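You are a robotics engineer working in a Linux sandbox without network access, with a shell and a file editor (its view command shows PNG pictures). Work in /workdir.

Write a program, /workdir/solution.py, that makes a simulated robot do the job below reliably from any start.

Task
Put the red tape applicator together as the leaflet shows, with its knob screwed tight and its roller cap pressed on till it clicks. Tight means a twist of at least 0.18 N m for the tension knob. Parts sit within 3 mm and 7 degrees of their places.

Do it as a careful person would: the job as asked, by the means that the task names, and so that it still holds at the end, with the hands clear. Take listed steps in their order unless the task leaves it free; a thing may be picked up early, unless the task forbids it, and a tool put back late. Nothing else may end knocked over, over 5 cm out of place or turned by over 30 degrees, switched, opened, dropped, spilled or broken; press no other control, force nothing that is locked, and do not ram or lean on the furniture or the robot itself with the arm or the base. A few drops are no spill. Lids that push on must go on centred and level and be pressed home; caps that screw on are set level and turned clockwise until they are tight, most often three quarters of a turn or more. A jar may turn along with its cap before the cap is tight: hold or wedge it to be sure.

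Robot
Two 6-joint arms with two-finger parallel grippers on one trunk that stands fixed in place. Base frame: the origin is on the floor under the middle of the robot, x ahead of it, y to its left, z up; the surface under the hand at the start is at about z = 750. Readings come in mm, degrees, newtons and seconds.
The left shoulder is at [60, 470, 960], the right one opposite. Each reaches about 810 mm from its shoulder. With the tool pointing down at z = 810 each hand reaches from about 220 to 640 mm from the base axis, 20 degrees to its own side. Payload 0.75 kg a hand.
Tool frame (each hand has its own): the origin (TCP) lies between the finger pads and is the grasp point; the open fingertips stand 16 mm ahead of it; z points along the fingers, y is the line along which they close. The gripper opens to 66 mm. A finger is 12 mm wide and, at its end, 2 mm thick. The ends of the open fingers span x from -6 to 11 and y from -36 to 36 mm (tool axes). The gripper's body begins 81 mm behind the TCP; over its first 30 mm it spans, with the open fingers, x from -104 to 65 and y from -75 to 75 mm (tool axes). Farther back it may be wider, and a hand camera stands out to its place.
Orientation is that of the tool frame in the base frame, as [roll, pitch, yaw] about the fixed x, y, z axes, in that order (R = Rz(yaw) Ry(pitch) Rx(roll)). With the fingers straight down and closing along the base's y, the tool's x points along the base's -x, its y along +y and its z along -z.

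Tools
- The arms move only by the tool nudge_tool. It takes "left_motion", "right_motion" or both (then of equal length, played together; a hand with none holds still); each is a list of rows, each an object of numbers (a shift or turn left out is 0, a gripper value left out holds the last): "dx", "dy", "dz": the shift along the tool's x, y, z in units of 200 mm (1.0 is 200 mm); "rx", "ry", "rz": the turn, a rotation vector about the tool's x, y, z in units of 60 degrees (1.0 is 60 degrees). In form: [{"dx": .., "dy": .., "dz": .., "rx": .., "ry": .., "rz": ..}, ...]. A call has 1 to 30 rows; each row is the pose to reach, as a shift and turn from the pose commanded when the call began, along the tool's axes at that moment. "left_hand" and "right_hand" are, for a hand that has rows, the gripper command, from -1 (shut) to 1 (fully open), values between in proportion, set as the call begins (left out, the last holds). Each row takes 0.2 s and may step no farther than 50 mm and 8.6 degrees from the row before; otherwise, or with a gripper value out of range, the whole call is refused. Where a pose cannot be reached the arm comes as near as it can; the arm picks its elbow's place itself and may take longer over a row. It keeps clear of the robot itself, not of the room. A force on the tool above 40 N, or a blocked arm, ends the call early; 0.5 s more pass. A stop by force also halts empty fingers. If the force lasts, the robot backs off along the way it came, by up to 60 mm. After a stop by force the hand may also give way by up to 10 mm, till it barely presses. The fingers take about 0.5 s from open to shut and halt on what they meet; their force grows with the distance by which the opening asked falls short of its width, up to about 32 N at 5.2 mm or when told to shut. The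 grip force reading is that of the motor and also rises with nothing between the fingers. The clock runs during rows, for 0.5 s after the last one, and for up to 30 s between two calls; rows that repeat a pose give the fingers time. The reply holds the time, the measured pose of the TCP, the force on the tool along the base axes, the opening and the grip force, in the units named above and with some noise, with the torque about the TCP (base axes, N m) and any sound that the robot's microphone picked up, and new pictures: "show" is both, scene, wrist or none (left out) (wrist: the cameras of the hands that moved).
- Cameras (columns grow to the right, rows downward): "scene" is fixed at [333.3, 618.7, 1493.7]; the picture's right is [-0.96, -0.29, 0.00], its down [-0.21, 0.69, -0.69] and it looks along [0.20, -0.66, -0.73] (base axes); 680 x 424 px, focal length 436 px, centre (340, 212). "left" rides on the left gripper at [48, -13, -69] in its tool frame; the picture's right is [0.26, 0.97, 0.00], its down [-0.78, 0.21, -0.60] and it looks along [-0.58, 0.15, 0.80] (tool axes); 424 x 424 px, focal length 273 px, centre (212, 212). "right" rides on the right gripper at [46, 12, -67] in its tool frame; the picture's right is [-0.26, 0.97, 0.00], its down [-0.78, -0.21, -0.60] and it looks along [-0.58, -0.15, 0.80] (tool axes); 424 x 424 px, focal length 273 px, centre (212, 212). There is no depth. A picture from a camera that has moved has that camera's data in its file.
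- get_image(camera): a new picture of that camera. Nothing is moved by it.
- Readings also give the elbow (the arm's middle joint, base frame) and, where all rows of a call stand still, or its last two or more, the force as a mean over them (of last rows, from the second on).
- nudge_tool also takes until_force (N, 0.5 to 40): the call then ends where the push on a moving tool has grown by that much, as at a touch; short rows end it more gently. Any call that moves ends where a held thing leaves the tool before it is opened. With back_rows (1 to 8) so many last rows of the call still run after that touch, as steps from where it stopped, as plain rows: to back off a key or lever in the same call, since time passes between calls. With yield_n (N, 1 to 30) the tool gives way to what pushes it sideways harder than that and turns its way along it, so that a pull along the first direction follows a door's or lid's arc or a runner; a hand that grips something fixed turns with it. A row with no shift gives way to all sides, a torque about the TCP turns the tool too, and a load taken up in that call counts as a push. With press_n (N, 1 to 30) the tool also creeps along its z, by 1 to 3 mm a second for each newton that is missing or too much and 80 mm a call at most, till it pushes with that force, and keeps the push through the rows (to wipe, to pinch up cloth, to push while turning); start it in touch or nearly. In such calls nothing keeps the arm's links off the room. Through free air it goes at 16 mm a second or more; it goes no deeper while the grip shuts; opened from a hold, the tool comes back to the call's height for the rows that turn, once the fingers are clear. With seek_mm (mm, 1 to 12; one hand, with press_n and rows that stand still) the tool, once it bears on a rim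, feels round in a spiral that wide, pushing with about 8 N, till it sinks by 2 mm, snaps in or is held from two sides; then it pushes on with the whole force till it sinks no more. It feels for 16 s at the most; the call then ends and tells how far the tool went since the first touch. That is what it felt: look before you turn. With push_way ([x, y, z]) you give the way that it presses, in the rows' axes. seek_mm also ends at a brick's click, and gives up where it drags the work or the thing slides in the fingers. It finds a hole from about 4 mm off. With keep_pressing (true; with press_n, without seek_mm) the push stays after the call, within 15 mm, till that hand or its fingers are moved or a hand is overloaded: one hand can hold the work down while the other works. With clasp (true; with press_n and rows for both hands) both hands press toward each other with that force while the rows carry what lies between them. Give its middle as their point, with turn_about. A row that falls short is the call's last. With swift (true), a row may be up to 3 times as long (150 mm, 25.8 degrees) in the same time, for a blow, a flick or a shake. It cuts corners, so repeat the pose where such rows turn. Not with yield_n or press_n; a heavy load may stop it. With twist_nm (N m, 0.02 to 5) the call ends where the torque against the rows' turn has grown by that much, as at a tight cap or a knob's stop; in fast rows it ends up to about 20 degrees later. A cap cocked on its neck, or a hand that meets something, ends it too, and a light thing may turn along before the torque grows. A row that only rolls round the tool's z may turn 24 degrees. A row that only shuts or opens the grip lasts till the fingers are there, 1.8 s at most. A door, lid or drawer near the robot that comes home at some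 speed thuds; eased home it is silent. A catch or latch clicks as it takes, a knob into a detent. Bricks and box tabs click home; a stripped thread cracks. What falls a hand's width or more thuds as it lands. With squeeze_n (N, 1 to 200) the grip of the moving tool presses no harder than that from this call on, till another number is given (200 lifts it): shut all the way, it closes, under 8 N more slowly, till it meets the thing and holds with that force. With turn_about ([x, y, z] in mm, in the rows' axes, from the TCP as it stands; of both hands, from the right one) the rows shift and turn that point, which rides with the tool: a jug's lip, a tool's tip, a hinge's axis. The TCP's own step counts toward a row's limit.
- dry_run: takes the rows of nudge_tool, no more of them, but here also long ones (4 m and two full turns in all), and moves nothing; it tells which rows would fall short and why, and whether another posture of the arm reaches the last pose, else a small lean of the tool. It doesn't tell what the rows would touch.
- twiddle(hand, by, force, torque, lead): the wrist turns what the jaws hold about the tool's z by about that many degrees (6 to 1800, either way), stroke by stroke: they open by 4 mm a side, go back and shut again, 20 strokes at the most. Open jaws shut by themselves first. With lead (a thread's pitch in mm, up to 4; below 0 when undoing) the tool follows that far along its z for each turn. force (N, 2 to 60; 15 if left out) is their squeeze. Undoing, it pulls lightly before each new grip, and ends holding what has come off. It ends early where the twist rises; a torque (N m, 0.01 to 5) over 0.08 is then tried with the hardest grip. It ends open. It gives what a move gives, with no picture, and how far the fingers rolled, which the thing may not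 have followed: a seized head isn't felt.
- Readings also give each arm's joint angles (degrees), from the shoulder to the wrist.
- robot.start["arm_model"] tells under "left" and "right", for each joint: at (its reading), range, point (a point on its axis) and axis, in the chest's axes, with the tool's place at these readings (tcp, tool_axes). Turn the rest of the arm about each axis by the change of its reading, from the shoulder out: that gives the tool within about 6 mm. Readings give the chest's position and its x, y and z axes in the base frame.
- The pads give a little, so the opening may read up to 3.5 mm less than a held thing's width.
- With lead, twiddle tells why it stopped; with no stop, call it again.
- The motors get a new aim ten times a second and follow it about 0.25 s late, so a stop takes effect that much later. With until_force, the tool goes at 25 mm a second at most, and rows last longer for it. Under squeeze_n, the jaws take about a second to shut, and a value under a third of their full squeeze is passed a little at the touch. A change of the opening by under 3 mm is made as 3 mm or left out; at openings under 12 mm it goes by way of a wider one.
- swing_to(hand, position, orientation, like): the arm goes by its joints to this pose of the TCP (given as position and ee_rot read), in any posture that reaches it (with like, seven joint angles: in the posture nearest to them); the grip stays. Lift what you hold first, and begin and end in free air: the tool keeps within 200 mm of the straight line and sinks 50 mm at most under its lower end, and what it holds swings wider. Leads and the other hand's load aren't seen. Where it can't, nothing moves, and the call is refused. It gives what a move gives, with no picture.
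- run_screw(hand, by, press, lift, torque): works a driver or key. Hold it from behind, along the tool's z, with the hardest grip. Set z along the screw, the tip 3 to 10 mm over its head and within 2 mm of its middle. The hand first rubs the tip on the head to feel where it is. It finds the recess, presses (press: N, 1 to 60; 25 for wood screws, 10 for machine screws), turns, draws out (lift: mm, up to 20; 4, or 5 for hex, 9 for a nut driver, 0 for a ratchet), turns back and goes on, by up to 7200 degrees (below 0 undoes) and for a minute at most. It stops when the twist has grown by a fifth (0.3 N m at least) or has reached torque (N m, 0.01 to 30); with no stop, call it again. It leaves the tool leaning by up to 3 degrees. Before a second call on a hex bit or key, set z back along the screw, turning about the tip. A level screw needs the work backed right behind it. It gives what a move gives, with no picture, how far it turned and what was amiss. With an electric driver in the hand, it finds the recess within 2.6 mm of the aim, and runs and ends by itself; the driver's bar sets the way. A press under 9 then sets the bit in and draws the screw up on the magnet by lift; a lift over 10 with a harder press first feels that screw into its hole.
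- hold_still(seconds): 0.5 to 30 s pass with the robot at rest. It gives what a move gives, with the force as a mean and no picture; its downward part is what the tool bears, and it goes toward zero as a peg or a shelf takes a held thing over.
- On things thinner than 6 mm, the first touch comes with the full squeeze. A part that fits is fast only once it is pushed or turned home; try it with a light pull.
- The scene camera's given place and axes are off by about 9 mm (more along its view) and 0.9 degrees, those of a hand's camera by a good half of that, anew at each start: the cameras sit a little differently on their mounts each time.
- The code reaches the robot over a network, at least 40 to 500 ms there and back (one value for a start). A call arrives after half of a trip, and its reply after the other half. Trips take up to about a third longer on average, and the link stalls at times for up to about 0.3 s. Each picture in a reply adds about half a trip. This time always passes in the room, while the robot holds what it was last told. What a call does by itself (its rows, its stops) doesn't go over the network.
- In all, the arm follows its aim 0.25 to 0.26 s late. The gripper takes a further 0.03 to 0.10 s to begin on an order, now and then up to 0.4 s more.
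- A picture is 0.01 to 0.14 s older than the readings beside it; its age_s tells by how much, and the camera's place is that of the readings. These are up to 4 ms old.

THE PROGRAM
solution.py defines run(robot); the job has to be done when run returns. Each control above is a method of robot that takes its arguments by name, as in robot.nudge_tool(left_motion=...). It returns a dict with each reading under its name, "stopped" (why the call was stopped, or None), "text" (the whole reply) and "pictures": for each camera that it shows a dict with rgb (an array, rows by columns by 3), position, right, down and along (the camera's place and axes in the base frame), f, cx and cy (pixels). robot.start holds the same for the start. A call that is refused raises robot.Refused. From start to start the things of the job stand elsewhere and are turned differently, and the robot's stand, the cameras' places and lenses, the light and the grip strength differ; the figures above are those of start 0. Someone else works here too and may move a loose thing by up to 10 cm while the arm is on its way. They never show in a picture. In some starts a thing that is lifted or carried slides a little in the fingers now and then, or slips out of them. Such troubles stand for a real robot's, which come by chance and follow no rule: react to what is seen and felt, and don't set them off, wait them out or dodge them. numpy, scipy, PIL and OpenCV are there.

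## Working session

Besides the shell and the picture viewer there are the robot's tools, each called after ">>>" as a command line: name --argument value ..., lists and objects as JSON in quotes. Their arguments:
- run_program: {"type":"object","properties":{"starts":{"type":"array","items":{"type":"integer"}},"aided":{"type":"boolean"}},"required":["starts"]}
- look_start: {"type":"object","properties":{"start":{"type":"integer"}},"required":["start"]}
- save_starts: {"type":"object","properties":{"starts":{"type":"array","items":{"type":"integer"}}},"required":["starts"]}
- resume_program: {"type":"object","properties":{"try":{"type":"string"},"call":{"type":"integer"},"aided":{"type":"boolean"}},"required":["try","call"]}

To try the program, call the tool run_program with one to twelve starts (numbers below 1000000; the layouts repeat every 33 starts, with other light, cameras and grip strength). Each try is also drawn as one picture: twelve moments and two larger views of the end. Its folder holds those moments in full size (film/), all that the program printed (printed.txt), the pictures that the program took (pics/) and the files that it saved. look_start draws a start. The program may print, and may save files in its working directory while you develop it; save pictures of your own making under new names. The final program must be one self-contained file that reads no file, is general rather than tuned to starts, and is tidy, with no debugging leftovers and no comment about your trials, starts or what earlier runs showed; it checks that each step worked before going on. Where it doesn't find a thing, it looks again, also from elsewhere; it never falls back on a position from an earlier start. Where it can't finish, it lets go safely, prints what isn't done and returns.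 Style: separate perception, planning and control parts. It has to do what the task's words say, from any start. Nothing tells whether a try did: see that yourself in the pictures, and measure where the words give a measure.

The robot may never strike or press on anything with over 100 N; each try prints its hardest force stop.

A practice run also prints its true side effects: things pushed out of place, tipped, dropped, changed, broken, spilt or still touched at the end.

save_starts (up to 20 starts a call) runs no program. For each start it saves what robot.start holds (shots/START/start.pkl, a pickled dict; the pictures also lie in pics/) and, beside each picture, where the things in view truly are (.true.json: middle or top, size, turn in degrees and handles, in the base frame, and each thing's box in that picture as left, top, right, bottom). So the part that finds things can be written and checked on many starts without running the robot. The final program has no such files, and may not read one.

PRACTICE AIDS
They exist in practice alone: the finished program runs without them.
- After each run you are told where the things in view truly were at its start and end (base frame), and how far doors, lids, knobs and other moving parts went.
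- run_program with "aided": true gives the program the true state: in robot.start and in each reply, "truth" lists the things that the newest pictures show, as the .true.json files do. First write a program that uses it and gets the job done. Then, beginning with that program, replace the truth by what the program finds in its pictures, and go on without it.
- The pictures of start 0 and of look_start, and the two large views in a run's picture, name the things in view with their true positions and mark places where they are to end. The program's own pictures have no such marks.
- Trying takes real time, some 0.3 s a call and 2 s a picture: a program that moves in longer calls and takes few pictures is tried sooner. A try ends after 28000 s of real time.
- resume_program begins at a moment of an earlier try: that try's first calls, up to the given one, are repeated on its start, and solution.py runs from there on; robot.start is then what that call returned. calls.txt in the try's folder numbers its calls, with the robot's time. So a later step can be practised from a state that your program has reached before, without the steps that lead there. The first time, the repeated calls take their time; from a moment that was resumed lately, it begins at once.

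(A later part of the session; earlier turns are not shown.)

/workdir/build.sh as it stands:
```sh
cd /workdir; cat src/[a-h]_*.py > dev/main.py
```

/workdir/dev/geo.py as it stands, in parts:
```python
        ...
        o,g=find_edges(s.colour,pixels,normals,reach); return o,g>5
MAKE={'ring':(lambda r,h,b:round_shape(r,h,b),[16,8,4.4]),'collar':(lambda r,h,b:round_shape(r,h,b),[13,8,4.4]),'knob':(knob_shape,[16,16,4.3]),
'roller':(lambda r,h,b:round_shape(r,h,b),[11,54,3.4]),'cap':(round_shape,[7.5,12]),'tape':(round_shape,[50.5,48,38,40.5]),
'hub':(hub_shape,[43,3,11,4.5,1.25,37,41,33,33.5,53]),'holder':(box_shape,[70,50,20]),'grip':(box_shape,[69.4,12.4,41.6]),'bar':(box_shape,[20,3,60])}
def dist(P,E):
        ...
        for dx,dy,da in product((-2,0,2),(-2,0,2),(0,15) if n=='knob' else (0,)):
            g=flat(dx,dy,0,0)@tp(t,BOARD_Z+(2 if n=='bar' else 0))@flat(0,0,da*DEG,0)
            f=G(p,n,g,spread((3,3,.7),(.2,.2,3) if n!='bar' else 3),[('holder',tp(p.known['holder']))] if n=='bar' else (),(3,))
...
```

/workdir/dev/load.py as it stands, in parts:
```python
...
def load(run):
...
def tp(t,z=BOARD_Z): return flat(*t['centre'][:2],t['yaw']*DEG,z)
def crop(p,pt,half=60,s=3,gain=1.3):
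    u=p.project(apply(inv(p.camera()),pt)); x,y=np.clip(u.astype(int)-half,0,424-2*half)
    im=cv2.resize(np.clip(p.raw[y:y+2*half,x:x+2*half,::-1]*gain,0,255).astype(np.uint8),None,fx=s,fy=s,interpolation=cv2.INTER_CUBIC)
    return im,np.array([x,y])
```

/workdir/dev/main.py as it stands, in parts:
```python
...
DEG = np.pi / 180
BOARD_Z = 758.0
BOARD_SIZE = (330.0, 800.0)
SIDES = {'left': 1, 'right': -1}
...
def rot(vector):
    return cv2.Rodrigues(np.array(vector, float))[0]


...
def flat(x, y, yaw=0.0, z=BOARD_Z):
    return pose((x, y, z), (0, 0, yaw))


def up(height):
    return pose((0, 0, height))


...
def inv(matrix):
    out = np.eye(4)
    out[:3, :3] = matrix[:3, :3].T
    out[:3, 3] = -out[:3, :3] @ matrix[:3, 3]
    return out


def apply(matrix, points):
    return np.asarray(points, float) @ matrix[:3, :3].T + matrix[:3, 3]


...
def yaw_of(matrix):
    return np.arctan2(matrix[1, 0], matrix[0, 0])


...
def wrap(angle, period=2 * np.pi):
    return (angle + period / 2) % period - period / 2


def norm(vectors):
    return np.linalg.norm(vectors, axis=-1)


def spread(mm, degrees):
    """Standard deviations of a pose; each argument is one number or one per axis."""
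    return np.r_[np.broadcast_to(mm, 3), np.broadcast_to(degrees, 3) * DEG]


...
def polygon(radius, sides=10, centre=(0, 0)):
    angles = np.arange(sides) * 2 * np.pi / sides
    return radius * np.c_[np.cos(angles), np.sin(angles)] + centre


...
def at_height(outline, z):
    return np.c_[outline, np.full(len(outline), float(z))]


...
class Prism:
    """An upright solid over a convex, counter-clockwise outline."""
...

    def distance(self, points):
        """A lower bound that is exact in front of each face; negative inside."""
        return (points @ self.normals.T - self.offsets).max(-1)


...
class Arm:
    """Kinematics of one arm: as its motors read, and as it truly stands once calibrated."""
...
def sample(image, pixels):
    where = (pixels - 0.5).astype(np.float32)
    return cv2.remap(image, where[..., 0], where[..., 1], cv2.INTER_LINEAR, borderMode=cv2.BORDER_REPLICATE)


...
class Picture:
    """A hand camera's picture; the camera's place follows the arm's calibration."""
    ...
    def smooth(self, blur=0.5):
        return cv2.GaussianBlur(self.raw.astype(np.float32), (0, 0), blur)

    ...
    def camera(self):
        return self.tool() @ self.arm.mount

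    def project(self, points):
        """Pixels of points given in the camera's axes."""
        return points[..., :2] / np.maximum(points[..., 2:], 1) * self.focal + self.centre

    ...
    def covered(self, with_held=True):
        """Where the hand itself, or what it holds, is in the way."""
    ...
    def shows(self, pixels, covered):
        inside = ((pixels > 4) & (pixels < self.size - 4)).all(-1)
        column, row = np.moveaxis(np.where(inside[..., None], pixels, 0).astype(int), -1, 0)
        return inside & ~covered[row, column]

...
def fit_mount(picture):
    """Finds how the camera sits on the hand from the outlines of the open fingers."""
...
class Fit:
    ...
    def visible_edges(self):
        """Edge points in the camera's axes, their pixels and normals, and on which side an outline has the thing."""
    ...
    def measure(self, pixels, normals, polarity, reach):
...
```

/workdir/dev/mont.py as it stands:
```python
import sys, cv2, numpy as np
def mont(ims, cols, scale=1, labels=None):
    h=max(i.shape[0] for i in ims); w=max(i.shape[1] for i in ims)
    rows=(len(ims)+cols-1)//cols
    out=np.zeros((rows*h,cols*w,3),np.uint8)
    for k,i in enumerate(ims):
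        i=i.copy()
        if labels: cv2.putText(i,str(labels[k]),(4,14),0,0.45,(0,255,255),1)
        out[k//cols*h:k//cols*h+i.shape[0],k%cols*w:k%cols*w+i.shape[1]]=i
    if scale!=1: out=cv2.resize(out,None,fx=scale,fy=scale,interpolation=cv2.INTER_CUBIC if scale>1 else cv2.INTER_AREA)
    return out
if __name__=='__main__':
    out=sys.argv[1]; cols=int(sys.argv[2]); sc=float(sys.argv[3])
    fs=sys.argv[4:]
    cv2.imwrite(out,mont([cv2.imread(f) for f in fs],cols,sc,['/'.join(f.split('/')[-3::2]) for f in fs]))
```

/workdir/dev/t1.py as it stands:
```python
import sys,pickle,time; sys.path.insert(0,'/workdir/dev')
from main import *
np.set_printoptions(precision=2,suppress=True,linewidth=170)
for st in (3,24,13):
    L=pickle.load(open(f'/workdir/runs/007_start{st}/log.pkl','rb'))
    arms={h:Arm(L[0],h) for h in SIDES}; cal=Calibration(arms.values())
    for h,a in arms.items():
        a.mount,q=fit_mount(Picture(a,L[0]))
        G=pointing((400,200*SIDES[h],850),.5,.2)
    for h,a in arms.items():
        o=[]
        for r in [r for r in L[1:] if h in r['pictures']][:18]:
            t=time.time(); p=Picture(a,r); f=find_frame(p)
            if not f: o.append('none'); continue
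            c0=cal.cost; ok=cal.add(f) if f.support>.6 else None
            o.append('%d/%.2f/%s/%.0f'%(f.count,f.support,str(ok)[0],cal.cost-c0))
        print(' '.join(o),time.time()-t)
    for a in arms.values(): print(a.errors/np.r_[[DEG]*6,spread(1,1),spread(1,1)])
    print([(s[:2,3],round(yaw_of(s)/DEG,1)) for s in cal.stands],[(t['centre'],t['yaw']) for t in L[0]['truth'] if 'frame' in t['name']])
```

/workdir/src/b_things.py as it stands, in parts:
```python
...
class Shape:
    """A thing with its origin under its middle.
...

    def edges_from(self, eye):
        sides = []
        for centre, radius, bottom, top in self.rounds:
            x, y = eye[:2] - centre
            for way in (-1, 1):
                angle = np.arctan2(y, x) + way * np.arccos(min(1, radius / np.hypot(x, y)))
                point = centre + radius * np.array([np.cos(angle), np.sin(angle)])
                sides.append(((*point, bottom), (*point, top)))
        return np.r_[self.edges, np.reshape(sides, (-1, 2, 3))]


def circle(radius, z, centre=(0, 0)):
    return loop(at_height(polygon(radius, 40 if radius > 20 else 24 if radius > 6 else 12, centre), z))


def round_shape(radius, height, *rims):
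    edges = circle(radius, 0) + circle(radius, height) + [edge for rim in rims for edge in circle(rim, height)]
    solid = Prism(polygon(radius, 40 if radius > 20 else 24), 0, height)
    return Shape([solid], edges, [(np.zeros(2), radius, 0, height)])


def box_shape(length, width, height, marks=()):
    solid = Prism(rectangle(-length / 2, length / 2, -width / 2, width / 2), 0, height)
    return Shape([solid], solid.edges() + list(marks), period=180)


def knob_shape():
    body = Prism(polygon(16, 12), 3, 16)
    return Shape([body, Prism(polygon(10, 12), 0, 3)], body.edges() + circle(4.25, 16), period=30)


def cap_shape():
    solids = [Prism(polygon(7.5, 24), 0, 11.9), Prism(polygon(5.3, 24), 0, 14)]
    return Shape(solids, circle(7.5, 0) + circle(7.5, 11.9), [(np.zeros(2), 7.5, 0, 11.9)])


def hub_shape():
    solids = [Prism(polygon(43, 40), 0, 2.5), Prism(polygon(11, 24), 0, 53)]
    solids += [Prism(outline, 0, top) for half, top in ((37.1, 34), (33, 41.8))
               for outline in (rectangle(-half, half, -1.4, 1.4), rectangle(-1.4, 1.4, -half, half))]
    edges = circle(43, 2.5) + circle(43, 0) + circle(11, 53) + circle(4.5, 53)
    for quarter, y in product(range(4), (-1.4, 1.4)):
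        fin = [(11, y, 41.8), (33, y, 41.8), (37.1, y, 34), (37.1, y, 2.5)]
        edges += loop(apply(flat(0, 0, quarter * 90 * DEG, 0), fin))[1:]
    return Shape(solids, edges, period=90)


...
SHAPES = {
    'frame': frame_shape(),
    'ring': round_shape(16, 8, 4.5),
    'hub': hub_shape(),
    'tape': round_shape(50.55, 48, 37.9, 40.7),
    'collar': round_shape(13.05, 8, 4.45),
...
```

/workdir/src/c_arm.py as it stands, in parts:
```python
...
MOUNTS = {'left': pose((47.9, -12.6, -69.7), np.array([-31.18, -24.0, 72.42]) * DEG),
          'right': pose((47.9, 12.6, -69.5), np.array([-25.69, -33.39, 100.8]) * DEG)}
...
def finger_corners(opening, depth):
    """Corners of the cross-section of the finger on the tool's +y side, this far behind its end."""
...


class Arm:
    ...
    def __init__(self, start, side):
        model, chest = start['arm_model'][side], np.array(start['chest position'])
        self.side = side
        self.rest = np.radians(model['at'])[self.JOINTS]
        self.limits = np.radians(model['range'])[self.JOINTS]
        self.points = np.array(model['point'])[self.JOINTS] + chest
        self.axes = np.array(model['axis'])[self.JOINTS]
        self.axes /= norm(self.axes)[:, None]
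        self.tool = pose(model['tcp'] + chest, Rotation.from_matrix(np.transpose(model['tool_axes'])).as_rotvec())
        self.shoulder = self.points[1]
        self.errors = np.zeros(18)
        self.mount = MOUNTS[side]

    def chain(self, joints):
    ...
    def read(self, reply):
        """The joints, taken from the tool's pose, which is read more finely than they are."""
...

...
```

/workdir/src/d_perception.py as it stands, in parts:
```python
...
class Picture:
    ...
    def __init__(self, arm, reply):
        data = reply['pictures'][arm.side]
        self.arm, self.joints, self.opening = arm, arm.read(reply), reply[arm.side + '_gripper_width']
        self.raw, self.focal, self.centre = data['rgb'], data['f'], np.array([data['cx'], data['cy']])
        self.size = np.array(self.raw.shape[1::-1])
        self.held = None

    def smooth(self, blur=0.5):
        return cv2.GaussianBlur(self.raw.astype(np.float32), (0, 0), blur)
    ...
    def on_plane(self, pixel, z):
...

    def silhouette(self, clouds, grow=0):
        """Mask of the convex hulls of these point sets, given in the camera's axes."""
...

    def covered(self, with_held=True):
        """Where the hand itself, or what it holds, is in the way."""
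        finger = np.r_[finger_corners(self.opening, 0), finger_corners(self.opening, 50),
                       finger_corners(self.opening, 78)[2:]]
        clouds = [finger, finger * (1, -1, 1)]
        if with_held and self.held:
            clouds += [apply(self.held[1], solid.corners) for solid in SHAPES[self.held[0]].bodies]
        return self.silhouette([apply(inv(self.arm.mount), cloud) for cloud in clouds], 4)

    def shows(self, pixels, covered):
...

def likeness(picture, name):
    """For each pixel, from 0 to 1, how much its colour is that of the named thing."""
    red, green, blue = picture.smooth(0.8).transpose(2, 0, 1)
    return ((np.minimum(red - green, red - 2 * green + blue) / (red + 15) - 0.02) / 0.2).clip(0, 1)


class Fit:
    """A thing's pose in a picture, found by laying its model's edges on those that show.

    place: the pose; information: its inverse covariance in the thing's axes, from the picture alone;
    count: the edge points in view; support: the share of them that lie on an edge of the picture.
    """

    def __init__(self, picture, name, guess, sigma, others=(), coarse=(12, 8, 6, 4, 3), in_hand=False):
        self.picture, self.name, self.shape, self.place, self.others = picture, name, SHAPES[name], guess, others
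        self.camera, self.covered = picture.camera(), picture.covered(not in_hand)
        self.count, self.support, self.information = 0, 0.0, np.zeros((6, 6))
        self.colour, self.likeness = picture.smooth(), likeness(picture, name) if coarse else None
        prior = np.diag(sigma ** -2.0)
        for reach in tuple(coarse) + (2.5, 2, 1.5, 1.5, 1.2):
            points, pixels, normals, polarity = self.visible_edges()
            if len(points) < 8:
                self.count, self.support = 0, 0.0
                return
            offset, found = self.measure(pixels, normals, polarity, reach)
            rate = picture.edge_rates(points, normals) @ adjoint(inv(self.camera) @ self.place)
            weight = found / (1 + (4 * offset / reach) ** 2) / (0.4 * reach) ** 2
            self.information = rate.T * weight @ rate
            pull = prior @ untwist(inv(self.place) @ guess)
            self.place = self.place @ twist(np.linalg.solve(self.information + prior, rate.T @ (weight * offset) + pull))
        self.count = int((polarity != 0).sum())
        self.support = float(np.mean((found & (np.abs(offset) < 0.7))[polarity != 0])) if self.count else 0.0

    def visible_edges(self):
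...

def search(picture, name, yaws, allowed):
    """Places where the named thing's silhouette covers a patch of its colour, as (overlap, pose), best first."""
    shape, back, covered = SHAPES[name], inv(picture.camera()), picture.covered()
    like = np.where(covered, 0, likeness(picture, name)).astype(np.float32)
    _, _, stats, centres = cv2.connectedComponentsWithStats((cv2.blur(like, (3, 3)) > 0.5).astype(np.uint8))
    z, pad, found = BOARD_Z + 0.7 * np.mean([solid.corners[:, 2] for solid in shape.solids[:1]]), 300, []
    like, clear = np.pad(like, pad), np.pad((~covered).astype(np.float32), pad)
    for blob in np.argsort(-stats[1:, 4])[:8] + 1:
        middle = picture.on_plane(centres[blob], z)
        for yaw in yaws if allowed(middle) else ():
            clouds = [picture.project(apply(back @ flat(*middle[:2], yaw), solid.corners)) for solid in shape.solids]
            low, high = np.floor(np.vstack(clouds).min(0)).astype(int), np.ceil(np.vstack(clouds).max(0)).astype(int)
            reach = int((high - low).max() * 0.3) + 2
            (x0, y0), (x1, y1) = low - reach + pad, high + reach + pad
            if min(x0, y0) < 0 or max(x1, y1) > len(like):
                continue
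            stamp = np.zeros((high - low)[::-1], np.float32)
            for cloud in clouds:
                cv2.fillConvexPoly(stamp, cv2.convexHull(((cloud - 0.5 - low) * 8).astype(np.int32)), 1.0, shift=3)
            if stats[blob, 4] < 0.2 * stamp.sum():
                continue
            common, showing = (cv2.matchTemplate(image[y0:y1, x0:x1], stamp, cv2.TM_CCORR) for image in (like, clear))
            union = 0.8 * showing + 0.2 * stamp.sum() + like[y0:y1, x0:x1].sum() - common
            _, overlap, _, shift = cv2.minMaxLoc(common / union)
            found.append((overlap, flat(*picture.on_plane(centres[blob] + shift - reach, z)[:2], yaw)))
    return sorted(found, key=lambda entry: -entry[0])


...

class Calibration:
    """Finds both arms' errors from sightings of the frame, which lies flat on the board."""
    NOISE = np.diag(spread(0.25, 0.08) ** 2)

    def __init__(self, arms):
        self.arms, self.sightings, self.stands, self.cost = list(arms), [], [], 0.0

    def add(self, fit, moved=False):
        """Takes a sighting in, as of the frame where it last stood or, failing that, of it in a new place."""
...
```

View /workdir/v/a.png

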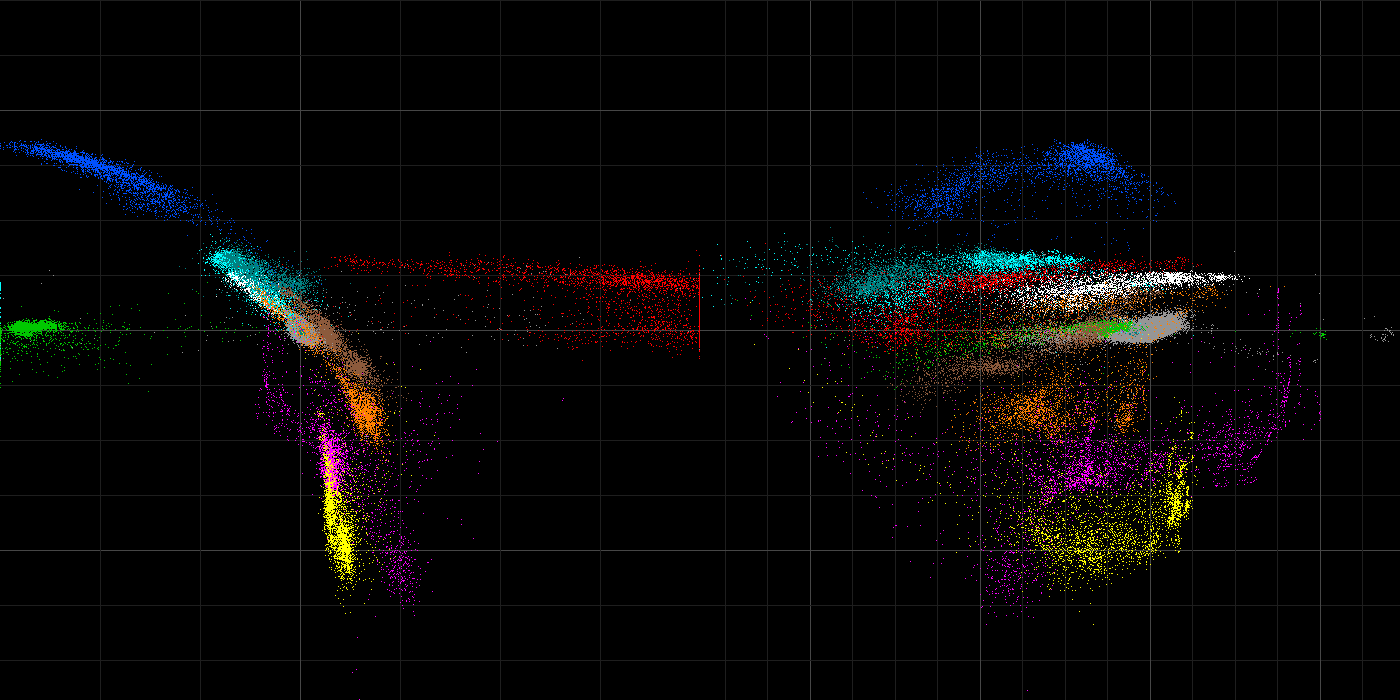

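```bash
cd /workdir; cat > dev/t5.py <<'E'
from load import *
ims=[]
for run in sys.argv[1].split(','):
    P=[p for p in load(run) if p.tag=='survey']
    X,Y=np.meshgrid(np.arange(130,760,2.),np.arange(-600,600,2.)); W=np.dstack([X,Y,X*0+BOARD_Z]); S=0;V=0;N=0
    for p in P:
        C=apply(inv(p.camera()),W); U=p.project(C); ok=p.shows(U,p.covered())&(C[...,2]>50); w=ok*(300/norm(C))**4
        S=S+sample(p.smooth(),U)*w[...,None]; V=V+w; N=N+(ok&(norm(C)<480))
    ims.append(np.clip(S/(V[...,None]+1e-9)*1.4,0,255).astype(np.uint8)[...,::-1])
ims.append(cv2.applyColorMap((N*40).clip(0,255).astype(np.uint8),cv2.COLORMAP_JET))
cv2.imwrite('v/a.png',mont(ims,6,.85))
E
OMP_NUM_THREADS=1 python dev/t5.py 010_start12,011_start8,011_start13,011_start19,011_start3
```

```text
(no output)
```

View /workdir/v/a.png

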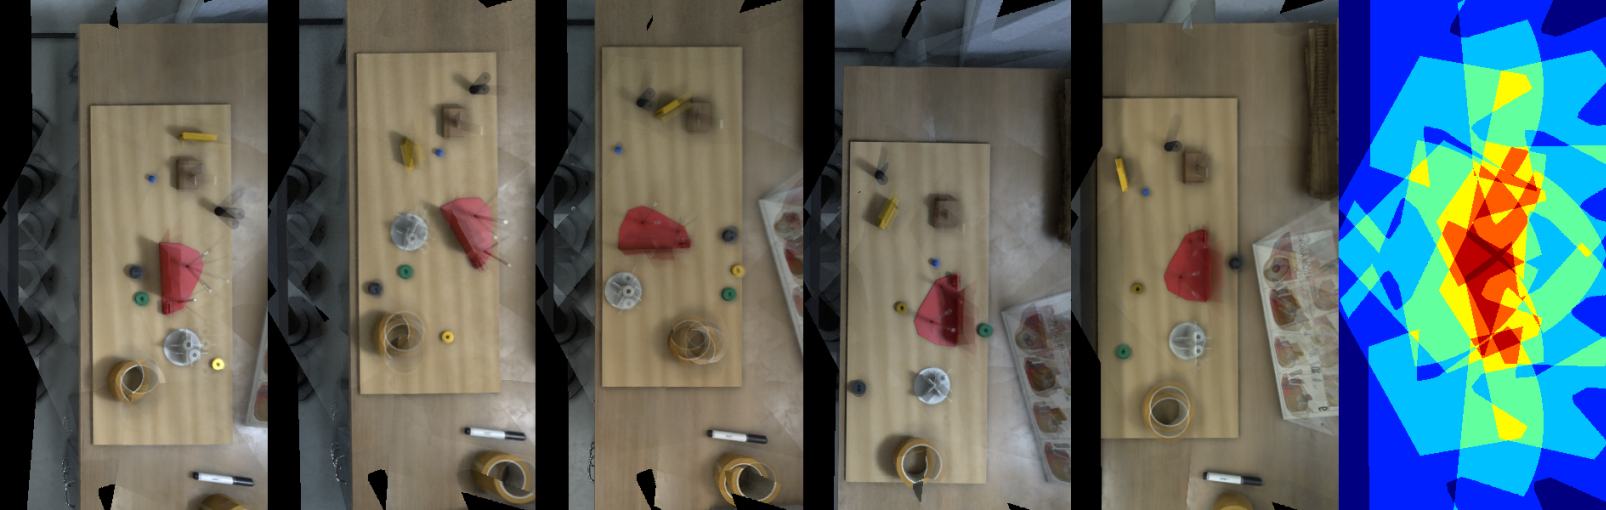

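```bash
cd /workdir; python - <<'E'
s=open('src/b_things.py').read()
s=s.replace("def cap_shape():",'''def tape_shape():
    outer, inner = polygon(50.55, 64), polygon(38.3, 64)
    solids = [Prism(np.r_[outer[np.arange(k - 5, k + 1)], inner[[k, k - 5]]], 0, 48) for k in range(0, 64, 4)]
    edges = circle(50.55, 0) + circle(50.55, 48) + circle(40.7, 48) + circle(37.9, 48)
    return Shape(solids, edges, [(np.zeros(2), 50.55, 0, 48)])


def cap_shape():''').replace("round_shape(50.55, 48, 37.9, 40.7)","tape_shape()")
s=s.replace('''def round_shape(radius, height, *rims):
    edges = circle(radius, 0) + circle(radius, height) + [edge for rim in rims for edge in circle(rim, height)]
    solid = Prism(polygon(radius, 40 if radius > 20 else 24), 0, height)
    return Shape([solid], edges, [(np.zeros(2), radius, 0, height)])
''','''def round_shape(radius, height, bore):
    edges = circle(radius, 0) + circle(radius, height) + circle(bore, height)
    return Shape([Prism(polygon(radius, 24), 0, height)], edges, [(np.zeros(2), radius, 0, height)])
''').replace("height, marks=()):","height):").replace("solid.edges() + list(marks)","solid.edges()")
s=s.replace('''    def edges_from(self, eye):''','''    def distance(self, points):
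        return np.min([solid.distance(points) for solid in self.bodies], 0)

    def edges_from(self, eye):''')
open('src/b_things.py','w').write(s)

s=open('src/d_perception.py').read()
a=s.index('def likeness'); b=s.index('class Fit')
s=s[:a]+'''def tones(picture):
    """Logarithms of red over green, blue over green and green."""
    red, green, blue = np.log(picture.smooth(0.8) + 8).transpose(2, 0, 1)
    return np.dstack([red - green, blue - green, green])


def over(value, level, width=0.06):
    return np.clip((value - level) / width + 0.5, 0, 1)


def likeness(picture, name):
    """For each pixel, from 0 to 1, how much its colour is that of the named thing."""
    if name == 'frame':
        red, green, blue = picture.smooth(0.8).transpose(2, 0, 1)
        return over(np.minimum(red - green, red - 2 * green + blue) / (red + 15), 0.12, 0.2)
    red, blue, light = (tones(picture) - picture.arm.board_tone).transpose(2, 0, 1)
    grey = over(blue - red, 0.14, 0.14) * over(0.48, blue) * over(red, -0.3) * over(0.1, red)
    if name == 'board':
        return over(0.05, np.abs(red + 0.35 * blue), 0.04) * over(0.05, np.abs(blue))
    if name == 'ring':
        return over(-0.3, red, 0.4) * over(0.3, blue, 0.2)
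    if name == 'cap':
        return over(blue, 0.42, 0.3) * over(-0.15, red)
    if name == 'hub':
        return grey * over(light, -1.15, 0.3)
    if name in ('knob', 'roller'):
        return np.maximum(grey * over(-0.35, light, 0.2), over(-1.3, light, 0.3) * over(0.2, red))
    if name == 'tape':
        return np.maximum(over(red - blue, 0.25, 0.2) * over(blue, -0.65, 0.2) * over(0.35, red), grey)
    if name == 'holder':
        return over(red + 0.35 * blue, 0.035, 0.04) * over(0.3, red) * over(0.3, np.abs(blue)) * over(0, light, 0.2)
    yellow = over(-0.33 if name == 'collar' else -0.42, blue, 0.35)
    return np.maximum(yellow, over(light, 0.5, 0.2)) if name == 'collar' else yellow


'''+s[b:]
s=s.replace("self.count, self.support, self.information = 0, 0.0, np.zeros((6, 6))","self.count, self.support, self.agreement, self.information = 0, 0.0, 0.0, np.zeros((6, 6))")
s=s.replace("""                self.count, self.support = 0, 0.0
""","")
s=s.replace("""        self.count = int((polarity != 0).sum())
        self.support = float(np.mean((found & (np.abs(offset) < 0.7))[polarity != 0])) if self.count else 0.0
""","""        close = found & (np.abs(offset) < 0.7)
        self.count, self.agreement = int((polarity != 0).sum()), close.mean()
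        self.support = close[polarity != 0].sum() / max(self.count, 1)
""")
s=s.replace("count: the edge points in view; support: the share of them that lie on an edge of the picture.","count: the outline's points in view; support: the share of them that lie on an edge of the picture;\n    agreement: that share of all edge points.")
a=s.index('def search'); b=s.index('class Calibration')
s=s[:a]+'''GRID = 2.0
WORK_AREA = np.dstack(np.meshgrid(np.arange(130, 780, GRID), np.arange(-640, 640, GRID)))


def from_above(pictures, images, area, z):
    """Weighted sum of these images, laid on a level plane, and the sum of the weights."""
    total, weights = 0, 0
    for picture, image in zip(pictures, images):
        points = apply(inv(picture.camera()), np.dstack([area, np.full(area.shape[:2], z)]))
        pixels = picture.project(points)
        weight = np.float32(picture.shows(pixels, picture.covered()) * (300 / norm(points)) ** 2)
        total, weights = total + (sample(image, pixels).T * weight.T).T, weights + weight
    return total, weights


def board_tone(pictures):
    """The board's colour to this camera: the median over the middle of the work area."""
    total, weights = from_above(pictures, map(tones, pictures), WORK_AREA[150:-150, 70:-100], BOARD_Z)
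    return np.median(total[weights > 0] / weights[weights > 0, None], 0).astype(np.float32)


def find_board(pictures):
    """Pose of the rectangle whose border best parts the board's colour from what is around it."""
    total, weights = from_above(pictures, [likeness(p, 'board') for p in pictures], WORK_AREA, BOARD_Z)
    wood = np.where(weights > 0, total / (weights + 1e-6) - 0.5, 0).astype(np.float32)
    area = np.dstack(np.mgrid[-240:241, -120:121][::-1]) * GRID
    found = []
    for yaw in np.arange(-8, 8.1, 1) * DEG:
        outside = (np.abs(area @ rot((0, 0, yaw))[:2, :2]) - np.array(BOARD_SIZE) / 2).max(2)
        score = cv2.filter2D(wood, -1, np.float32(-np.sign(outside) * (np.abs(outside) < 25)),
                             borderType=cv2.BORDER_CONSTANT)
        found.append((score.max(), flat(*WORK_AREA.reshape(-1, 2)[score.argmax()], yaw)))
    return max(found, key=lambda entry: entry[0])[1]


def spots(pictures, name, allowed, count):
    """The likeliest places of a thing, at any turn: its colour fills its sections, and not the ring around them."""
    shape, likes, score = SHAPES[name], [likeness(picture, name) for picture in pictures], 0
    steps = int((shape.radius + 12) / GRID)
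    radius = norm(np.dstack(np.mgrid[-steps:steps + 1, -steps:steps + 1])) * GRID
    rows, columns = (np.flatnonzero(allowed.any(axis)) for axis in (1, 0))
    window = np.s_[max(rows[0] - steps, 0):rows[-1] + steps, max(columns[0] - steps, 0):columns[-1] + steps]
    area, radii = WORK_AREA[window], np.arange(0, shape.radius + 3, 1.0)
    heights = [1.5] if name == 'frame' else [1.5, 0.5 * shape.height, 0.8 * shape.height]
    for z in heights:
        share = [np.mean(shape.distance(at_height(polygon(r, 60), z)) < 0) for r in radii]
        total, weights = from_above(pictures, likes, area, BOARD_Z + z)
        reach = radii[np.flatnonzero(share)[-1]]
        for sign, kernel in ((1, np.interp(radius, radii, share)), (-0.8, (radius > reach + 2) & (radius < reach + 11))):
            filled, seen = (cv2.filter2D(image, -1, np.float32(kernel / kernel.sum())) for image in (total, weights))
            score = score + sign * filled / (seen + 0.15) / len(heights)
    score, found = np.where(allowed[window], score, 0), []
    while len(found) < count and score.max() > 0.12:
        found.append(area.reshape(-1, 2)[score.argmax()])
        score[norm(area - found[-1]) < shape.radius + 8] = 0
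    return found


def matches(picture, name, spot, leeway):
    """Slides the thing's silhouette over its colour near a spot; gives (score, pose) for each turn, best first."""
    shape, back, clear = SHAPES[name], inv(picture.camera()), np.float32(~picture.covered())
    pad, found = 300, []
    like, clear = np.pad(likeness(picture, name) * clear, pad), np.pad(clear, pad)
    middle = np.array([*spot, BOARD_Z + shape.height / 4])
    pixel, scale = picture.project(apply(back, middle)), picture.focal / max(apply(back, middle)[2], 50)
    reach, band = int(leeway * scale) + 1, int(np.clip(0.2 * shape.radius, 4, 12) * scale) + 1
    for yaw in np.arange(0, shape.period, 10 * DEG) if shape.period else [0]:
        clouds = [picture.project(apply(back @ flat(*spot, yaw), solid.corners)) for solid in shape.solids]
        low, high = np.vstack(clouds).min(0).astype(int) - band - 1, np.vstack(clouds).max(0).astype(int) + band + 2
        (x0, y0), (x1, y1) = low - reach + pad, high + reach + pad
        if min(x0, y0) < 0 or max(x1, y1) > len(like):
            continue
        inside = np.zeros((high - low)[::-1], np.float32)
        for cloud in clouds:
            cv2.fillConvexPoly(inside, cv2.convexHull(((cloud - 0.5 - low) * 8).astype(np.int32)), 1.0, shift=3)
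        score = 0
        for sign, stamp in ((1, inside), (-1, cv2.dilate(inside, np.ones((2 * band + 1,) * 2)) - inside)):
            filled, seen = (cv2.matchTemplate(image[y0:y1, x0:x1], stamp, cv2.TM_CCORR) for image in (like, clear))
            score = score + sign * filled / (0.85 * seen + 0.15 * stamp.sum())
        _, best, _, shift = cv2.minMaxLoc(score)
        found.append((best, flat(*picture.on_plane(pixel + shift - reach, middle[2])[:2], yaw)))
    return sorted(found, key=lambda entry: -entry[0])


def locate(picture, name, spot, others=(), rough=False):
    """The best fit of a thing that stands near this spot, or None; rough is for an arm not yet calibrated."""
    shape, fits = SHAPES[name], []
    sigma, coarse = (spread(30, 10), (20, 15, 12, 9, 6, 4, 3)) if rough else (spread((6, 6, 1.5), (0.4, 0.4, 8)), (5, 3))
    for score, place in matches(picture, name, spot, max(0.45 * shape.radius, 8))[:9 if name == 'hub' else 3]:
        if score > 0.25:
            fits.append(Fit(picture, name, place, sigma, others, coarse))
            fits[-1].merit = score + fits[-1].support + 2 * fits[-1].agreement
    fits = [fit for fit in fits if fit.count > (70 if name == 'frame' else 10) and fit.support > 0.55]
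    return max(fits, key=lambda fit: fit.merit, default=None)


def find_frame(picture, others=()):
    """The frame's fit, wherever in this picture it is, or None."""
    for spot in spots([picture], 'frame', np.ones(WORK_AREA.shape[:2], bool), 3):
        fit = locate(picture, 'frame', spot, others, rough=True)
        if fit:
            return fit
    return None


def find_thing(pictures, name, allowed, others):
    """The best fit of a thing in any of these pictures, or None."""
    fits = []
    for spot in spots(pictures, name, allowed, 3):
        middle = np.array([*spot, BOARD_Z + SHAPES[name].height / 2])
        views = [(norm(p.camera()[:3, 3] - middle), p) for p in pictures
                 if p.shows(p.project(apply(inv(p.camera()), middle)), p.covered())]
        fits += [locate(picture, name, spot, others) for _, picture in sorted(views, key=lambda view: view[0])[:3]]
    return max(filter(None, fits), key=lambda fit: fit.merit, default=None)


'''+s[b:]
s=s.replace('''        self.held = None

    def smooth''','''        self.held, self.masks = None, {}

    def smooth''')
s=s.replace('''        finger = np.r_[finger_corners(self.opening, 0), finger_corners(self.opening, 50),
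                       finger_corners(self.opening, 78)[2:]]
        clouds = [finger, finger * (1, -1, 1)]
        if with_held and self.held:
            clouds += [apply(self.held[1], solid.corners) for solid in SHAPES[self.held[0]].bodies]
        return self.silhouette([apply(inv(self.arm.mount), cloud) for cloud in clouds], 4)
''','''        finger = np.r_[finger_corners(self.opening, 0), finger_corners(self.opening, 50),
                       finger_corners(self.opening, 78)[2:]]
        clouds = [finger, finger * (1, -1, 1)]
        if with_held and self.held:
            clouds += [apply(self.held[1], solid.corners) for solid in SHAPES[self.held[0]].bodies]
        return self.silhouette([apply(inv(self.arm.mount), cloud) for cloud in clouds], 4)
''').replace("self.held, self.masks = None, {}","self.held = None")
open('src/d_perception.py','w').write(s)
s=open('src/c_arm.py').read()
s=s.replace("        self.mount = MOUNTS[side]\n","        self.mount, self.board_tone = MOUNTS[side], None\n")
open('src/c_arm.py','w').write(s)
E
sh build.sh; cat > dev/t6.py <<'E'
from load import *
ORDER=['frame','ring','cap','grip','tape','hub','holder','roller','knob','collar']
for run in sys.argv[1].split(','):
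    A=load(run); P=[p for p in A if p.tag=='survey']; t0=time.time()
    for s in SIDES:
        Q=[p for p in P if p.arm.side==s]; Q[0].arm.board_tone=board_tone(Q)
    B=find_board(P); T=P[-1].at
    print(run,'board',B[:2,3]-T['board'][:2,3],round(wrap(yaw_of(B)-yaw_of(T['board']),np.pi/2)/DEG),'%.1f'%(time.time()-t0))
    ok=(np.abs(apply(inv(B),np.dstack([WORK_AREA,WORK_AREA[...,0]*0]))[...,:2])<np.array(BOARD_SIZE)/2+5).all(2); others=[]; o=[]
    for n in ORDER:
        f=find_thing(P,n,ok,others)
        if not f: o.append(n+':NONE'); continue
        others.append((n,f.place)); ok&=norm(WORK_AREA-f.place[:2,3])>(SHAPES[n].radius if n not in('frame','grip') else 30); per=SHAPES[n].period
        o.append('%s:%.0f%s/%.2f'%(n,norm(f.place[:2,3]-T[n][:2,3]),',%d°'%(wrap(yaw_of(f.place)-yaw_of(T[n]),per)/DEG) if per else '',f.merit))
    print('  ',' '.join(o),'%.1f'%(time.time()-t0)); o=[]
    for p in A:
        if p.tag.startswith('close'):
            n=p.tag[6:]; n='holder' if n=='bar' else n; per=SHAPES[n].period
            f=find_thing([p],n,norm(WORK_AREA-p.at[n][:2,3])<120,[x for x in others if x[0]!=n])
            o.append(n+':NONE' if not f else '%s:%.0f%s/%.2f/%.1f'%(n,norm(f.place[:2,3]-p.at[n][:2,3]),',%d°'%(wrap(yaw_of(f.place)-yaw_of(p.at[n]),per)/DEG) if per else '',f.support,f.place[2,3]-BOARD_Z))
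    print('  ',' '.join(o),'%.1f'%(time.time()-t0))
E
OMP_NUM_THREADS=1 python dev/t6.py 010_start12,011_start8,011_start13,011_start19,011_start3;  OMP_NUM_THREADS=1 python dev/t1.py | grep -o 'none\|/F/' | sort | uniq -c
```

```text
010_start12 board [ -31.16 -188.72] 0 0.8
   frame:1,0°/3.67 ring:3/3.87 cap:2/3.66 grip:1,0°/3.68 tape:NONE hub:2,0°/3.83 holder:2,0°/3.62 roller:1/3.78 knob:1,3°/3.73 collar:2/3.91 10.5
   ring:2/0.88/-0.2 ring:1/0.98/-0.6 hub:2,0°/0.99/0.9 hub:2,0°/0.85/0.2 tape:2/1.00/-0.2 tape:1/0.96/-0.7 collar:2/0.93/0.4 collar:2/0.98/-0.3 knob:1,0°/1.00/-0.0 knob:2,4°/0.95/-2.0 roller:1/1.00/0.4 roller:0/1.00/-0.1 holder:1,0°/0.86/0.1 holder:2,0°/0.83/-0.3 grip:1,0°/0.94/-0.4 grip:1,0°/0.93/-0.4 cap:2/0.79/0.7 cap:1/0.97/-0.6 15.3
011_start8 board [-10.73   2.25] -2 0.7
   frame:1,0°/3.64 ring:3/3.83 cap:2/3.75 grip:3,0°/3.88 tape:5/3.57 hub:2,0°/3.90 holder:2,0°/3.04 roller:0/3.75 knob:5,4°/3.68 collar:3/3.79 10.2
   ring:4/1.00/-0.3 ring:4/0.98/-0.8 tape:5/0.99/-0.4 tape:5/0.71/-0.5 collar:5/1.00/-0.8 collar:5/0.98/-0.5 knob:5,-1°/1.00/-0.4 knob:4,6°/0.81/-2.0 hub:2,0°/0.98/0.8 hub:1,0°/0.92/-0.1 roller:4/1.00/-2.1 roller:3/1.00/-1.9 holder:4,0°/0.66/-1.6 holder:4,0°/0.82/-2.1 grip:4,0°/0.96/-1.2 grip:2,0°/0.77/0.1 cap:3/0.87/-0.4 cap:3/1.00/-1.9 15.9
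011_start13 board [-6.41  0.93] -1 0.7
   frame:0,0°/3.78 ring:1/3.87 cap:1/3.73 grip:1,0°/3.87 tape:1/3.82 hub:1,0°/3.90 holder:2,0°/2.71 roller:3/3.73 knob:1,4°/3.62 collar:1/3.78 10.1
   ring:1/0.98/0.6 ring:1/1.00/0.1 hub:1,0°/0.99/1.3 hub:0,0°/0.88/0.6 tape:0/1.00/0.2 tape:1/0.91/0.3 collar:1/0.98/0.1 collar:1/0.96/0.2 roller:1/1.00/-0.3 roller:3/1.00/-1.6 holder:1,0°/0.73/-0.4 holder:1,0°/0.71/-0.7 grip:1,0°/0.70/-0.3 grip:1,1°/0.78/-0.1 knob:1,1°/0.87/-0.7 knob:2,-2°/0.85/-1.5 cap:0/0.97/0.2 cap:2/1.00/-1.7 15.0
011_start19 board [ -21. -172.] 1 0.6
   frame:8,0°/3.71 ring:9/3.82 cap:7/3.71 grip:4,1°/3.72 tape:NONE hub:9,0°/3.72 holder:6,0°/3.55 roller:3/3.80 knob:9,-10°/3.77 collar:7/3.71 9.2
   ring:8/0.98/0.7 ring:9/1.00/-0.1 hub:10,-4°/0.95/1.9 hub:10,0°/0.88/0.4 tape:12/0.97/0.8 tape:11/0.91/0.7 collar:7/1.00/0.4 collar:7/0.94/0.8 knob:9,0°/1.00/1.0 knob:8,5°/0.86/-1.0 cap:7/0.94/0.3 cap:6/0.97/-0.5 roller:3/1.00/0.7 roller:4/1.00/-0.1 holder:5,0°/0.80/0.2 holder:6,0°/0.87/-0.3 grip:4,0°/0.93/0.3 grip:4,0°/0.96/0.3 13.9
011_start3 board [-0.83 -0.89] 0 0.8
   frame:1,0°/3.80 ring:1/3.90 cap:1/3.76 grip:1,0°/3.61 tape:1/3.75 hub:1,0°/3.80 holder:1,0°/3.60 roller:1/3.76 knob:2,-3°/3.70 collar:0/3.79 9.5
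   ring:0/1.00/0.8 ring:1/1.00/0.2 hub:1,0°/1.00/1.6 hub:1,0°/0.88/0.5 tape:2/0.97/0.4 tape:2/0.94/0.3 collar:0/1.00/-0.1 collar:1/0.96/0.2 knob:2,0°/0.98/-0.6 knob:NONE roller:2/1.00/0.3 roller:1/1.00/-0.8 holder:1,0°/0.75/0.1 holder:1,0°/0.87/-0.6 grip:2,0°/0.89/0.2 grip:1,0°/0.93/0.5 cap:2/0.97/1.1 cap:1/0.97/-0.9 14.6
     16 none
```

```bash
cd /workdir; python - <<'E'
s=open('src/d_perception.py').read()
a=s.index('def find_board'); b=s.index('def spots')
s=s[:a]+'''def find_board(pictures):
    """Pose of the rectangle along whose border the colour steps most clearly from the board's to another."""
    total, weights = from_above(pictures, [tones(p) - p.arm.board_tone for p in pictures], WORK_AREA, BOARD_Z)
    unlike = np.minimum(norm(total / (weights[..., None] + 1e-6) / (0.1, 0.1, 0.5)), 1.5)
    unlike = np.where(weights > 0, unlike, 0.5).astype(np.float32)
    area, found = np.dstack(np.mgrid[-230:231, -120:121][::-1]) * GRID, []
    for yaw in np.arange(-8, 8.1, 0.5) * DEG:
        outside = (np.abs(area @ rot((0, 0, yaw))[:2, :2]) - np.array(BOARD_SIZE) / 2).max(2)
        border = np.float32(np.clip(outside / GRID, -1, 1) * np.exp(-(outside / 8) ** 2))
        score = cv2.filter2D(unlike - 0.5, -1, border, borderType=cv2.BORDER_CONSTANT)
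        found.append((score.max(), flat(*WORK_AREA.reshape(-1, 2)[score.argmax()], yaw)))
    return max(found, key=lambda entry: entry[0])[1]


'''+s[b:]
s=s.replace("""    if name == 'board':
        return over(0.05, np.abs(red + 0.35 * blue), 0.04) * over(0.05, np.abs(blue))
""","")
a=s.index("    for score, place in matches(picture, name, spot, max"); b=s.index("    fits = [fit for fit in fits if fit.count")
s=s[:a]+'''    tries, apart = (9, 5 * DEG) if name == 'hub' else (4, min(25 * DEG, shape.period / 4))
    for score, place in matches(picture, name, spot, max(0.5 * shape.radius, 8)):
        fresh = all(abs(wrap(yaw_of(place) - yaw_of(fit.guess), shape.period)) > apart for fit in fits)
        if score > 0.25 and fresh and len(fits) < tries and all(fit.agreement < 0.9 for fit in fits):
            fits.append(Fit(picture, name, place, sigma, others, coarse))
            fits[-1].merit = score + fits[-1].support + 2 * fits[-1].agreement
'''+s[b:]
s=s.replace("        self.camera, self.covered = picture.camera(), picture.covered(not in_hand)\n","        self.guess, self.camera, self.covered = guess, picture.camera(), picture.covered(not in_hand)\n")
open('src/d_perception.py','w').write(s)
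s=open('dev/geo.py').read()
s=s.replace("'knob':(knob_shape,[16,16,4.3])","'knob':(lambda r,b,h,o:Shape([Prism(polygon(r,12),b,h)],Prism(polygon(r,12),b,h).edges()[:24]+circle(o,h)),[16,4.5,16,4.3])")
s=s.replace("'hub':(hub_shape,[43,3,11,4.5,1.25,37,41,33,33.5,53])","'hub':(lambda r,t,b,h:Shape(hub_shape().solids,circle(r,t)+circle(b,h)+circle(4.5,h)+list(hub_shape().edges[116:])),[43,2.5,11,53])")
s=s.replace("tp(t,BOARD_Z+(2 if n=='bar' else 0))","p.at[n]")
open('dev/geo.py','w').write(s)
E
sh build.sh; sed -i 's/^    ok=(np.abs/    if len(sys.argv)>2: continue\n    ok=(np.abs/' dev/t6.py;  OMP_NUM_THREADS=1 python dev/t6.py 010_start12,011_start8,011_start13,011_start19,011_start3 b;  OMP_NUM_THREADS=1 python dev/t1.py | grep -o 'none\|/F/' | sort | uniq -c; OMP_NUM_THREADS=1 python dev/geo.py 010_start12,011_start13,011_start3 hub knob
```

```text
010_start12 board [-1.16  1.28] 0 0.9
011_start8 board [-0.73  4.25] 0 0.9
011_start13 board [-0.41  0.93] 0 0.9
011_start19 board [-5.  6.] 1 0.8
011_start3 board [ 1.17 -0.89] 0 0.8
      6 /F/
     14 noneTraceback (most recent call last):
  File "/workdir/dev/geo.py", line 20, in <module>
    f=G(p,n,g,spread((3,3,.7),(.2,.2,3) if n!='bar' else 3),[('holder',tp(p.known['holder']))] if n=='bar' else (),(3,))
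  File "/workdir/dev/main.py", line 519, in __init__
    self.colour, self.likeness = picture.smooth(), likeness(picture, name) if coarse else None
                                                   ~~~~~~~~^^^^^^^^^^^^^^^
  File "/workdir/dev/main.py", line 489, in likeness
    red, blue, light = (tones(picture) - picture.arm.board_tone).transpose(2, 0, 1)
                        ~~~~~~~~~~~~~~~^~~~~~~~~~~~~~~~~~~~~~~~
TypeError: unsupported operand type(s) for -: 'float' and 'NoneType'
```

```bash
cd /workdir; python - <<'E'
s=open('dev/load.py').read()
s=s.replace("    # gauge","""    for s,a in arms.items(): a.board_tone=board_tone([p for p in P if p.tag=='survey' and p.arm is a])
    # gauge""")
open('dev/load.py','w').write(s)
E
OMP_NUM_THREADS=1 python dev/geo.py 010_start12,011_start13,011_start3 hub knob; OMP_NUM_THREADS=1 python dev/t1.py | cut -c1-330 | grep '/T/'
```

```text
hub [42.99  3.12 11.09 52.91] z [0.32 0.11 0.61 0.61 0.88 0.58]
knob [15.99  4.15 15.99  4.24] z [ 0.03 -0.09  0.09 -0.21  0.16  0.  ]
250/0.99/T/1 202/0.80/T/2 303/0.93/T/2 216/0.95/T/5 251/0.98/T/2 208/0.91/T/1 201/0.72/T/5 354/0.98/T/9 274/0.81/T/8 285/0.98/T/3 215/0.99/T/2 251/0.84/T/3 189/0.93/T/4 184/0.80/T/2 none none 262/0.99/T/1 none 0.9993417263031006
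200/0.62/T/10 none 249/0.91/T/36 none 190/0.77/F/0 230/0.99/F/0 212/0.72/T/23 197/0.83/F/0 none 225/0.98/F/0 none none 156/0.99/F/0 260/0.92/T/14 209/0.95/T/18 220/1.00/F/0 200/0.98/T/7 226/0.66/T/43 0.5516660213470459
171/0.87/T/2 166/0.65/T/7 212/0.90/T/23 151/0.96/T/4 220/0.97/T/2 212/0.92/T/3 171/0.95/T/20 238/0.98/T/1 214/0.97/T/16 187/0.92/T/2 153/0.81/T/8 none 183/0.80/T/14 242/0.96/T/3 none none 275/0.88/T/43 204/0.90/T/15 0.5057828426361084
202/0.98/T/2 200/0.89/T/2 267/0.78/T/1 168/0.96/T/4 150/0.99/T/2 218/0.83/T/4 207/0.89/T/3 225/0.88/T/6 190/0.95/T/2 280/0.75/T/3 197/0.72/T/2 150/0.97/T/4 267/0.98/T/3 none 199/0.99/T/4 178/0.98/T/1 201/0.98/T/2 210/0.97/T/0 0.3972630500793457
165/0.78/T/1 200/0.97/T/2 169/0.84/T/5 148/0.78/T/3 239/0.99/T/2 229/0.97/T/5 none 238/0.97/T/1 235/0.96/T/1 170/0.95/T/7 172/0.89/T/1 174/0.90/T/2 197/0.92/T/4 227/0.92/T/5 181/0.99/T/1 159/0.95/T/1 287/0.99/T/2 209/0.98/T/1 0.38534975051879883
181/0.57/N/0 191/0.92/T/6 205/0.97/T/1 224/0.88/T/3 185/0.88/T/11 171/0.95/T/11 172/0.91/T/6 139/0.89/T/2 390/0.98/T/9 287/0.92/T/5 147/0.92/T/8 237/0.87/T/7 177/0.88/T/5 159/0.82/T/4 214/0.89/T/3 none 174/0.97/T/2 241/0.93/T/8 0.5973873138427734
```

```bash
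cd /workdir; python - <<'E'
s=open('src/b_things.py').read()
s=s.replace("polygon(16, 12), 3, 16)","polygon(16, 12), 4.1, 16)").replace("polygon(10, 12), 0, 3)","polygon(10, 12), 0, 4.1)").replace("polygon(43, 40), 0, 2.5)","polygon(43, 40), 0, 3)").replace("circle(43, 2.5)","circle(43, 3)").replace("(37.1, y, 2.5)","(37.1, y, 3)").replace("41.8","42.3")
open('src/b_things.py','w').write(s)
s=open('dev/load.py').read()
s+='''
def show(f,half=110,s=2,gain=1.4):
    im,o=crop(f.picture,apply(f.place,(0,0,f.shape.height/3)),half,s,gain); pts,U,nm,pol=f.visible_edges()
    if len(U):
        off,ok=f.measure(U,nm,pol,1.2)
        for u,g,q in zip((U-o)*s,ok&(abs(off)<.7),pol): cv2.circle(im,(int(u[0]),int(u[1])),1,((0,255,0) if q else (255,200,0)) if g else (255,0,255),-1)
    return im
'''
open('dev/load.py','w').write(s)
E
sh build.sh; cat > dev/t2.py <<'E'
from load import *
ims=[]
L=pickle.load(open(f'/workdir/runs/007_start3/log.pkl','rb')); a=Arm(L[0],'right'); a.mount=fit_mount(Picture(a,L[0]))[0]
R=[r for r in L[1:] if 'right' in r['pictures']]
for i in (0,6,17):
    f=find_frame(Picture(a,R[i])); ims.append(show(f,100,2.6))
cv2.imwrite('v/a.png',mont(ims,3))
E
python dev/t2.py
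```

```text
Traceback (most recent call last):
  File "/workdir/dev/t2.py", line 6, in <module>
    f=find_frame(Picture(a,R[i])); ims.append(show(f,100,2.6))
                                              ~~~~^^^^^^^^^^^
  File "/workdir/dev/load.py", line 38, in show
    im,o=crop(f.picture,apply(f.place,(0,0,f.shape.height/3)),half,s,gain); pts,U,nm,pol=f.visible_edges()
              ^^^^^^^^^
AttributeError: 'NoneType' object has no attribute 'picture'
```

View /workdir/v/a.png

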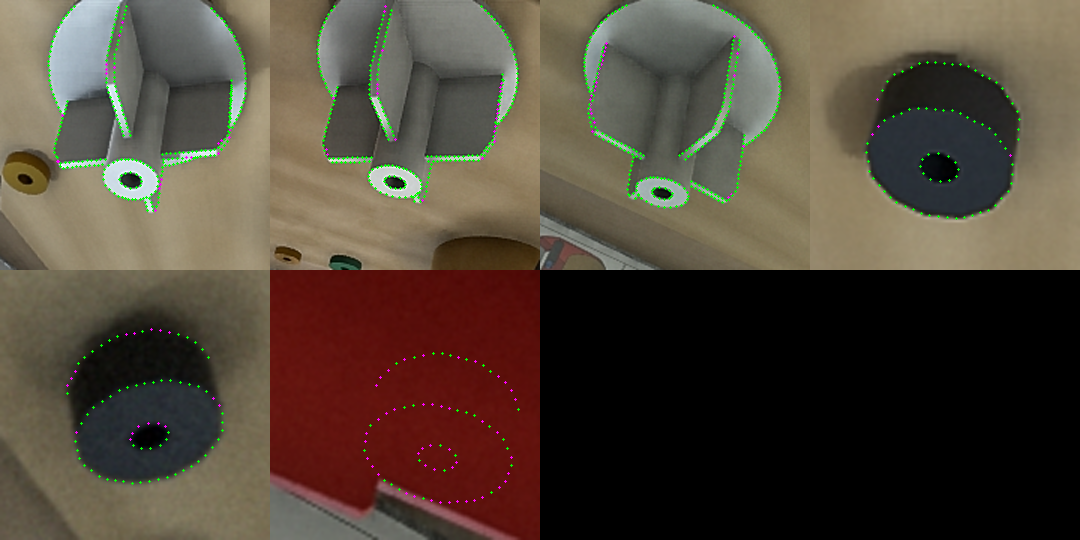

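```bash
cd /workdir; cat > dev/t2.py <<'E'
from load import *
ims=[]
L=pickle.load(open(f'/workdir/runs/007_start3/log.pkl','rb')); a=Arm(L[0],'right'); a.mount=fit_mount(Picture(a,L[0]))[0]
R=[r for r in L[1:] if 'right' in r['pictures']]
for i in (0,6,17):
    p=Picture(a,R[i]); sp=spots([p],'frame',np.ones(WORK_AREA.shape[:2],bool),3); m=matches(p,'frame',sp[0],50)
    print(sp,[(round(s,2),round(yaw_of(T)/DEG),T[:2,3].round()) for s,T in m[:5]])
    f=Fit(p,'frame',m[0][1],spread(30,10),(),(20, 15, 12, 9, 6, 4, 3)); ims.append(show(f,100,2.6)); print(f.support)
cv2.imwrite('v/a.png',mont(ims,3))
E
python dev/t2.py
```

```text
[array([448.,  36.]), array([500., 132.]), array([376., 116.])] [(0.66, -80, array([415.,  11.])), (0.65, -70, array([418.,   1.])), (0.61, -90, array([417.,  24.])), (0.58, -60, array([427., -10.])), (0.55, 120, array([422.,  12.]))]
0.625
[array([448.,  40.]), array([750.,  50.]), array([536., 102.])] [(0.59, 120, array([410.,  19.])), (0.57, 10, array([435.,  21.])), (0.56, 0, array([434.,  15.])), (0.55, 110, array([416.,  15.])), (0.54, -150, array([447.,  48.]))]
0.25882352941176473
[array([448.,  38.]), array([568.,  86.]), array([608., 186.])] [(0.58, 120, array([409.,  28.])), (0.58, 110, array([405.,  25.])), (0.57, -80, array([400.,   9.])), (0.56, -90, array([395.,  17.])), (0.55, -70, array([404.,   2.]))]
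0.25301204819277107
```

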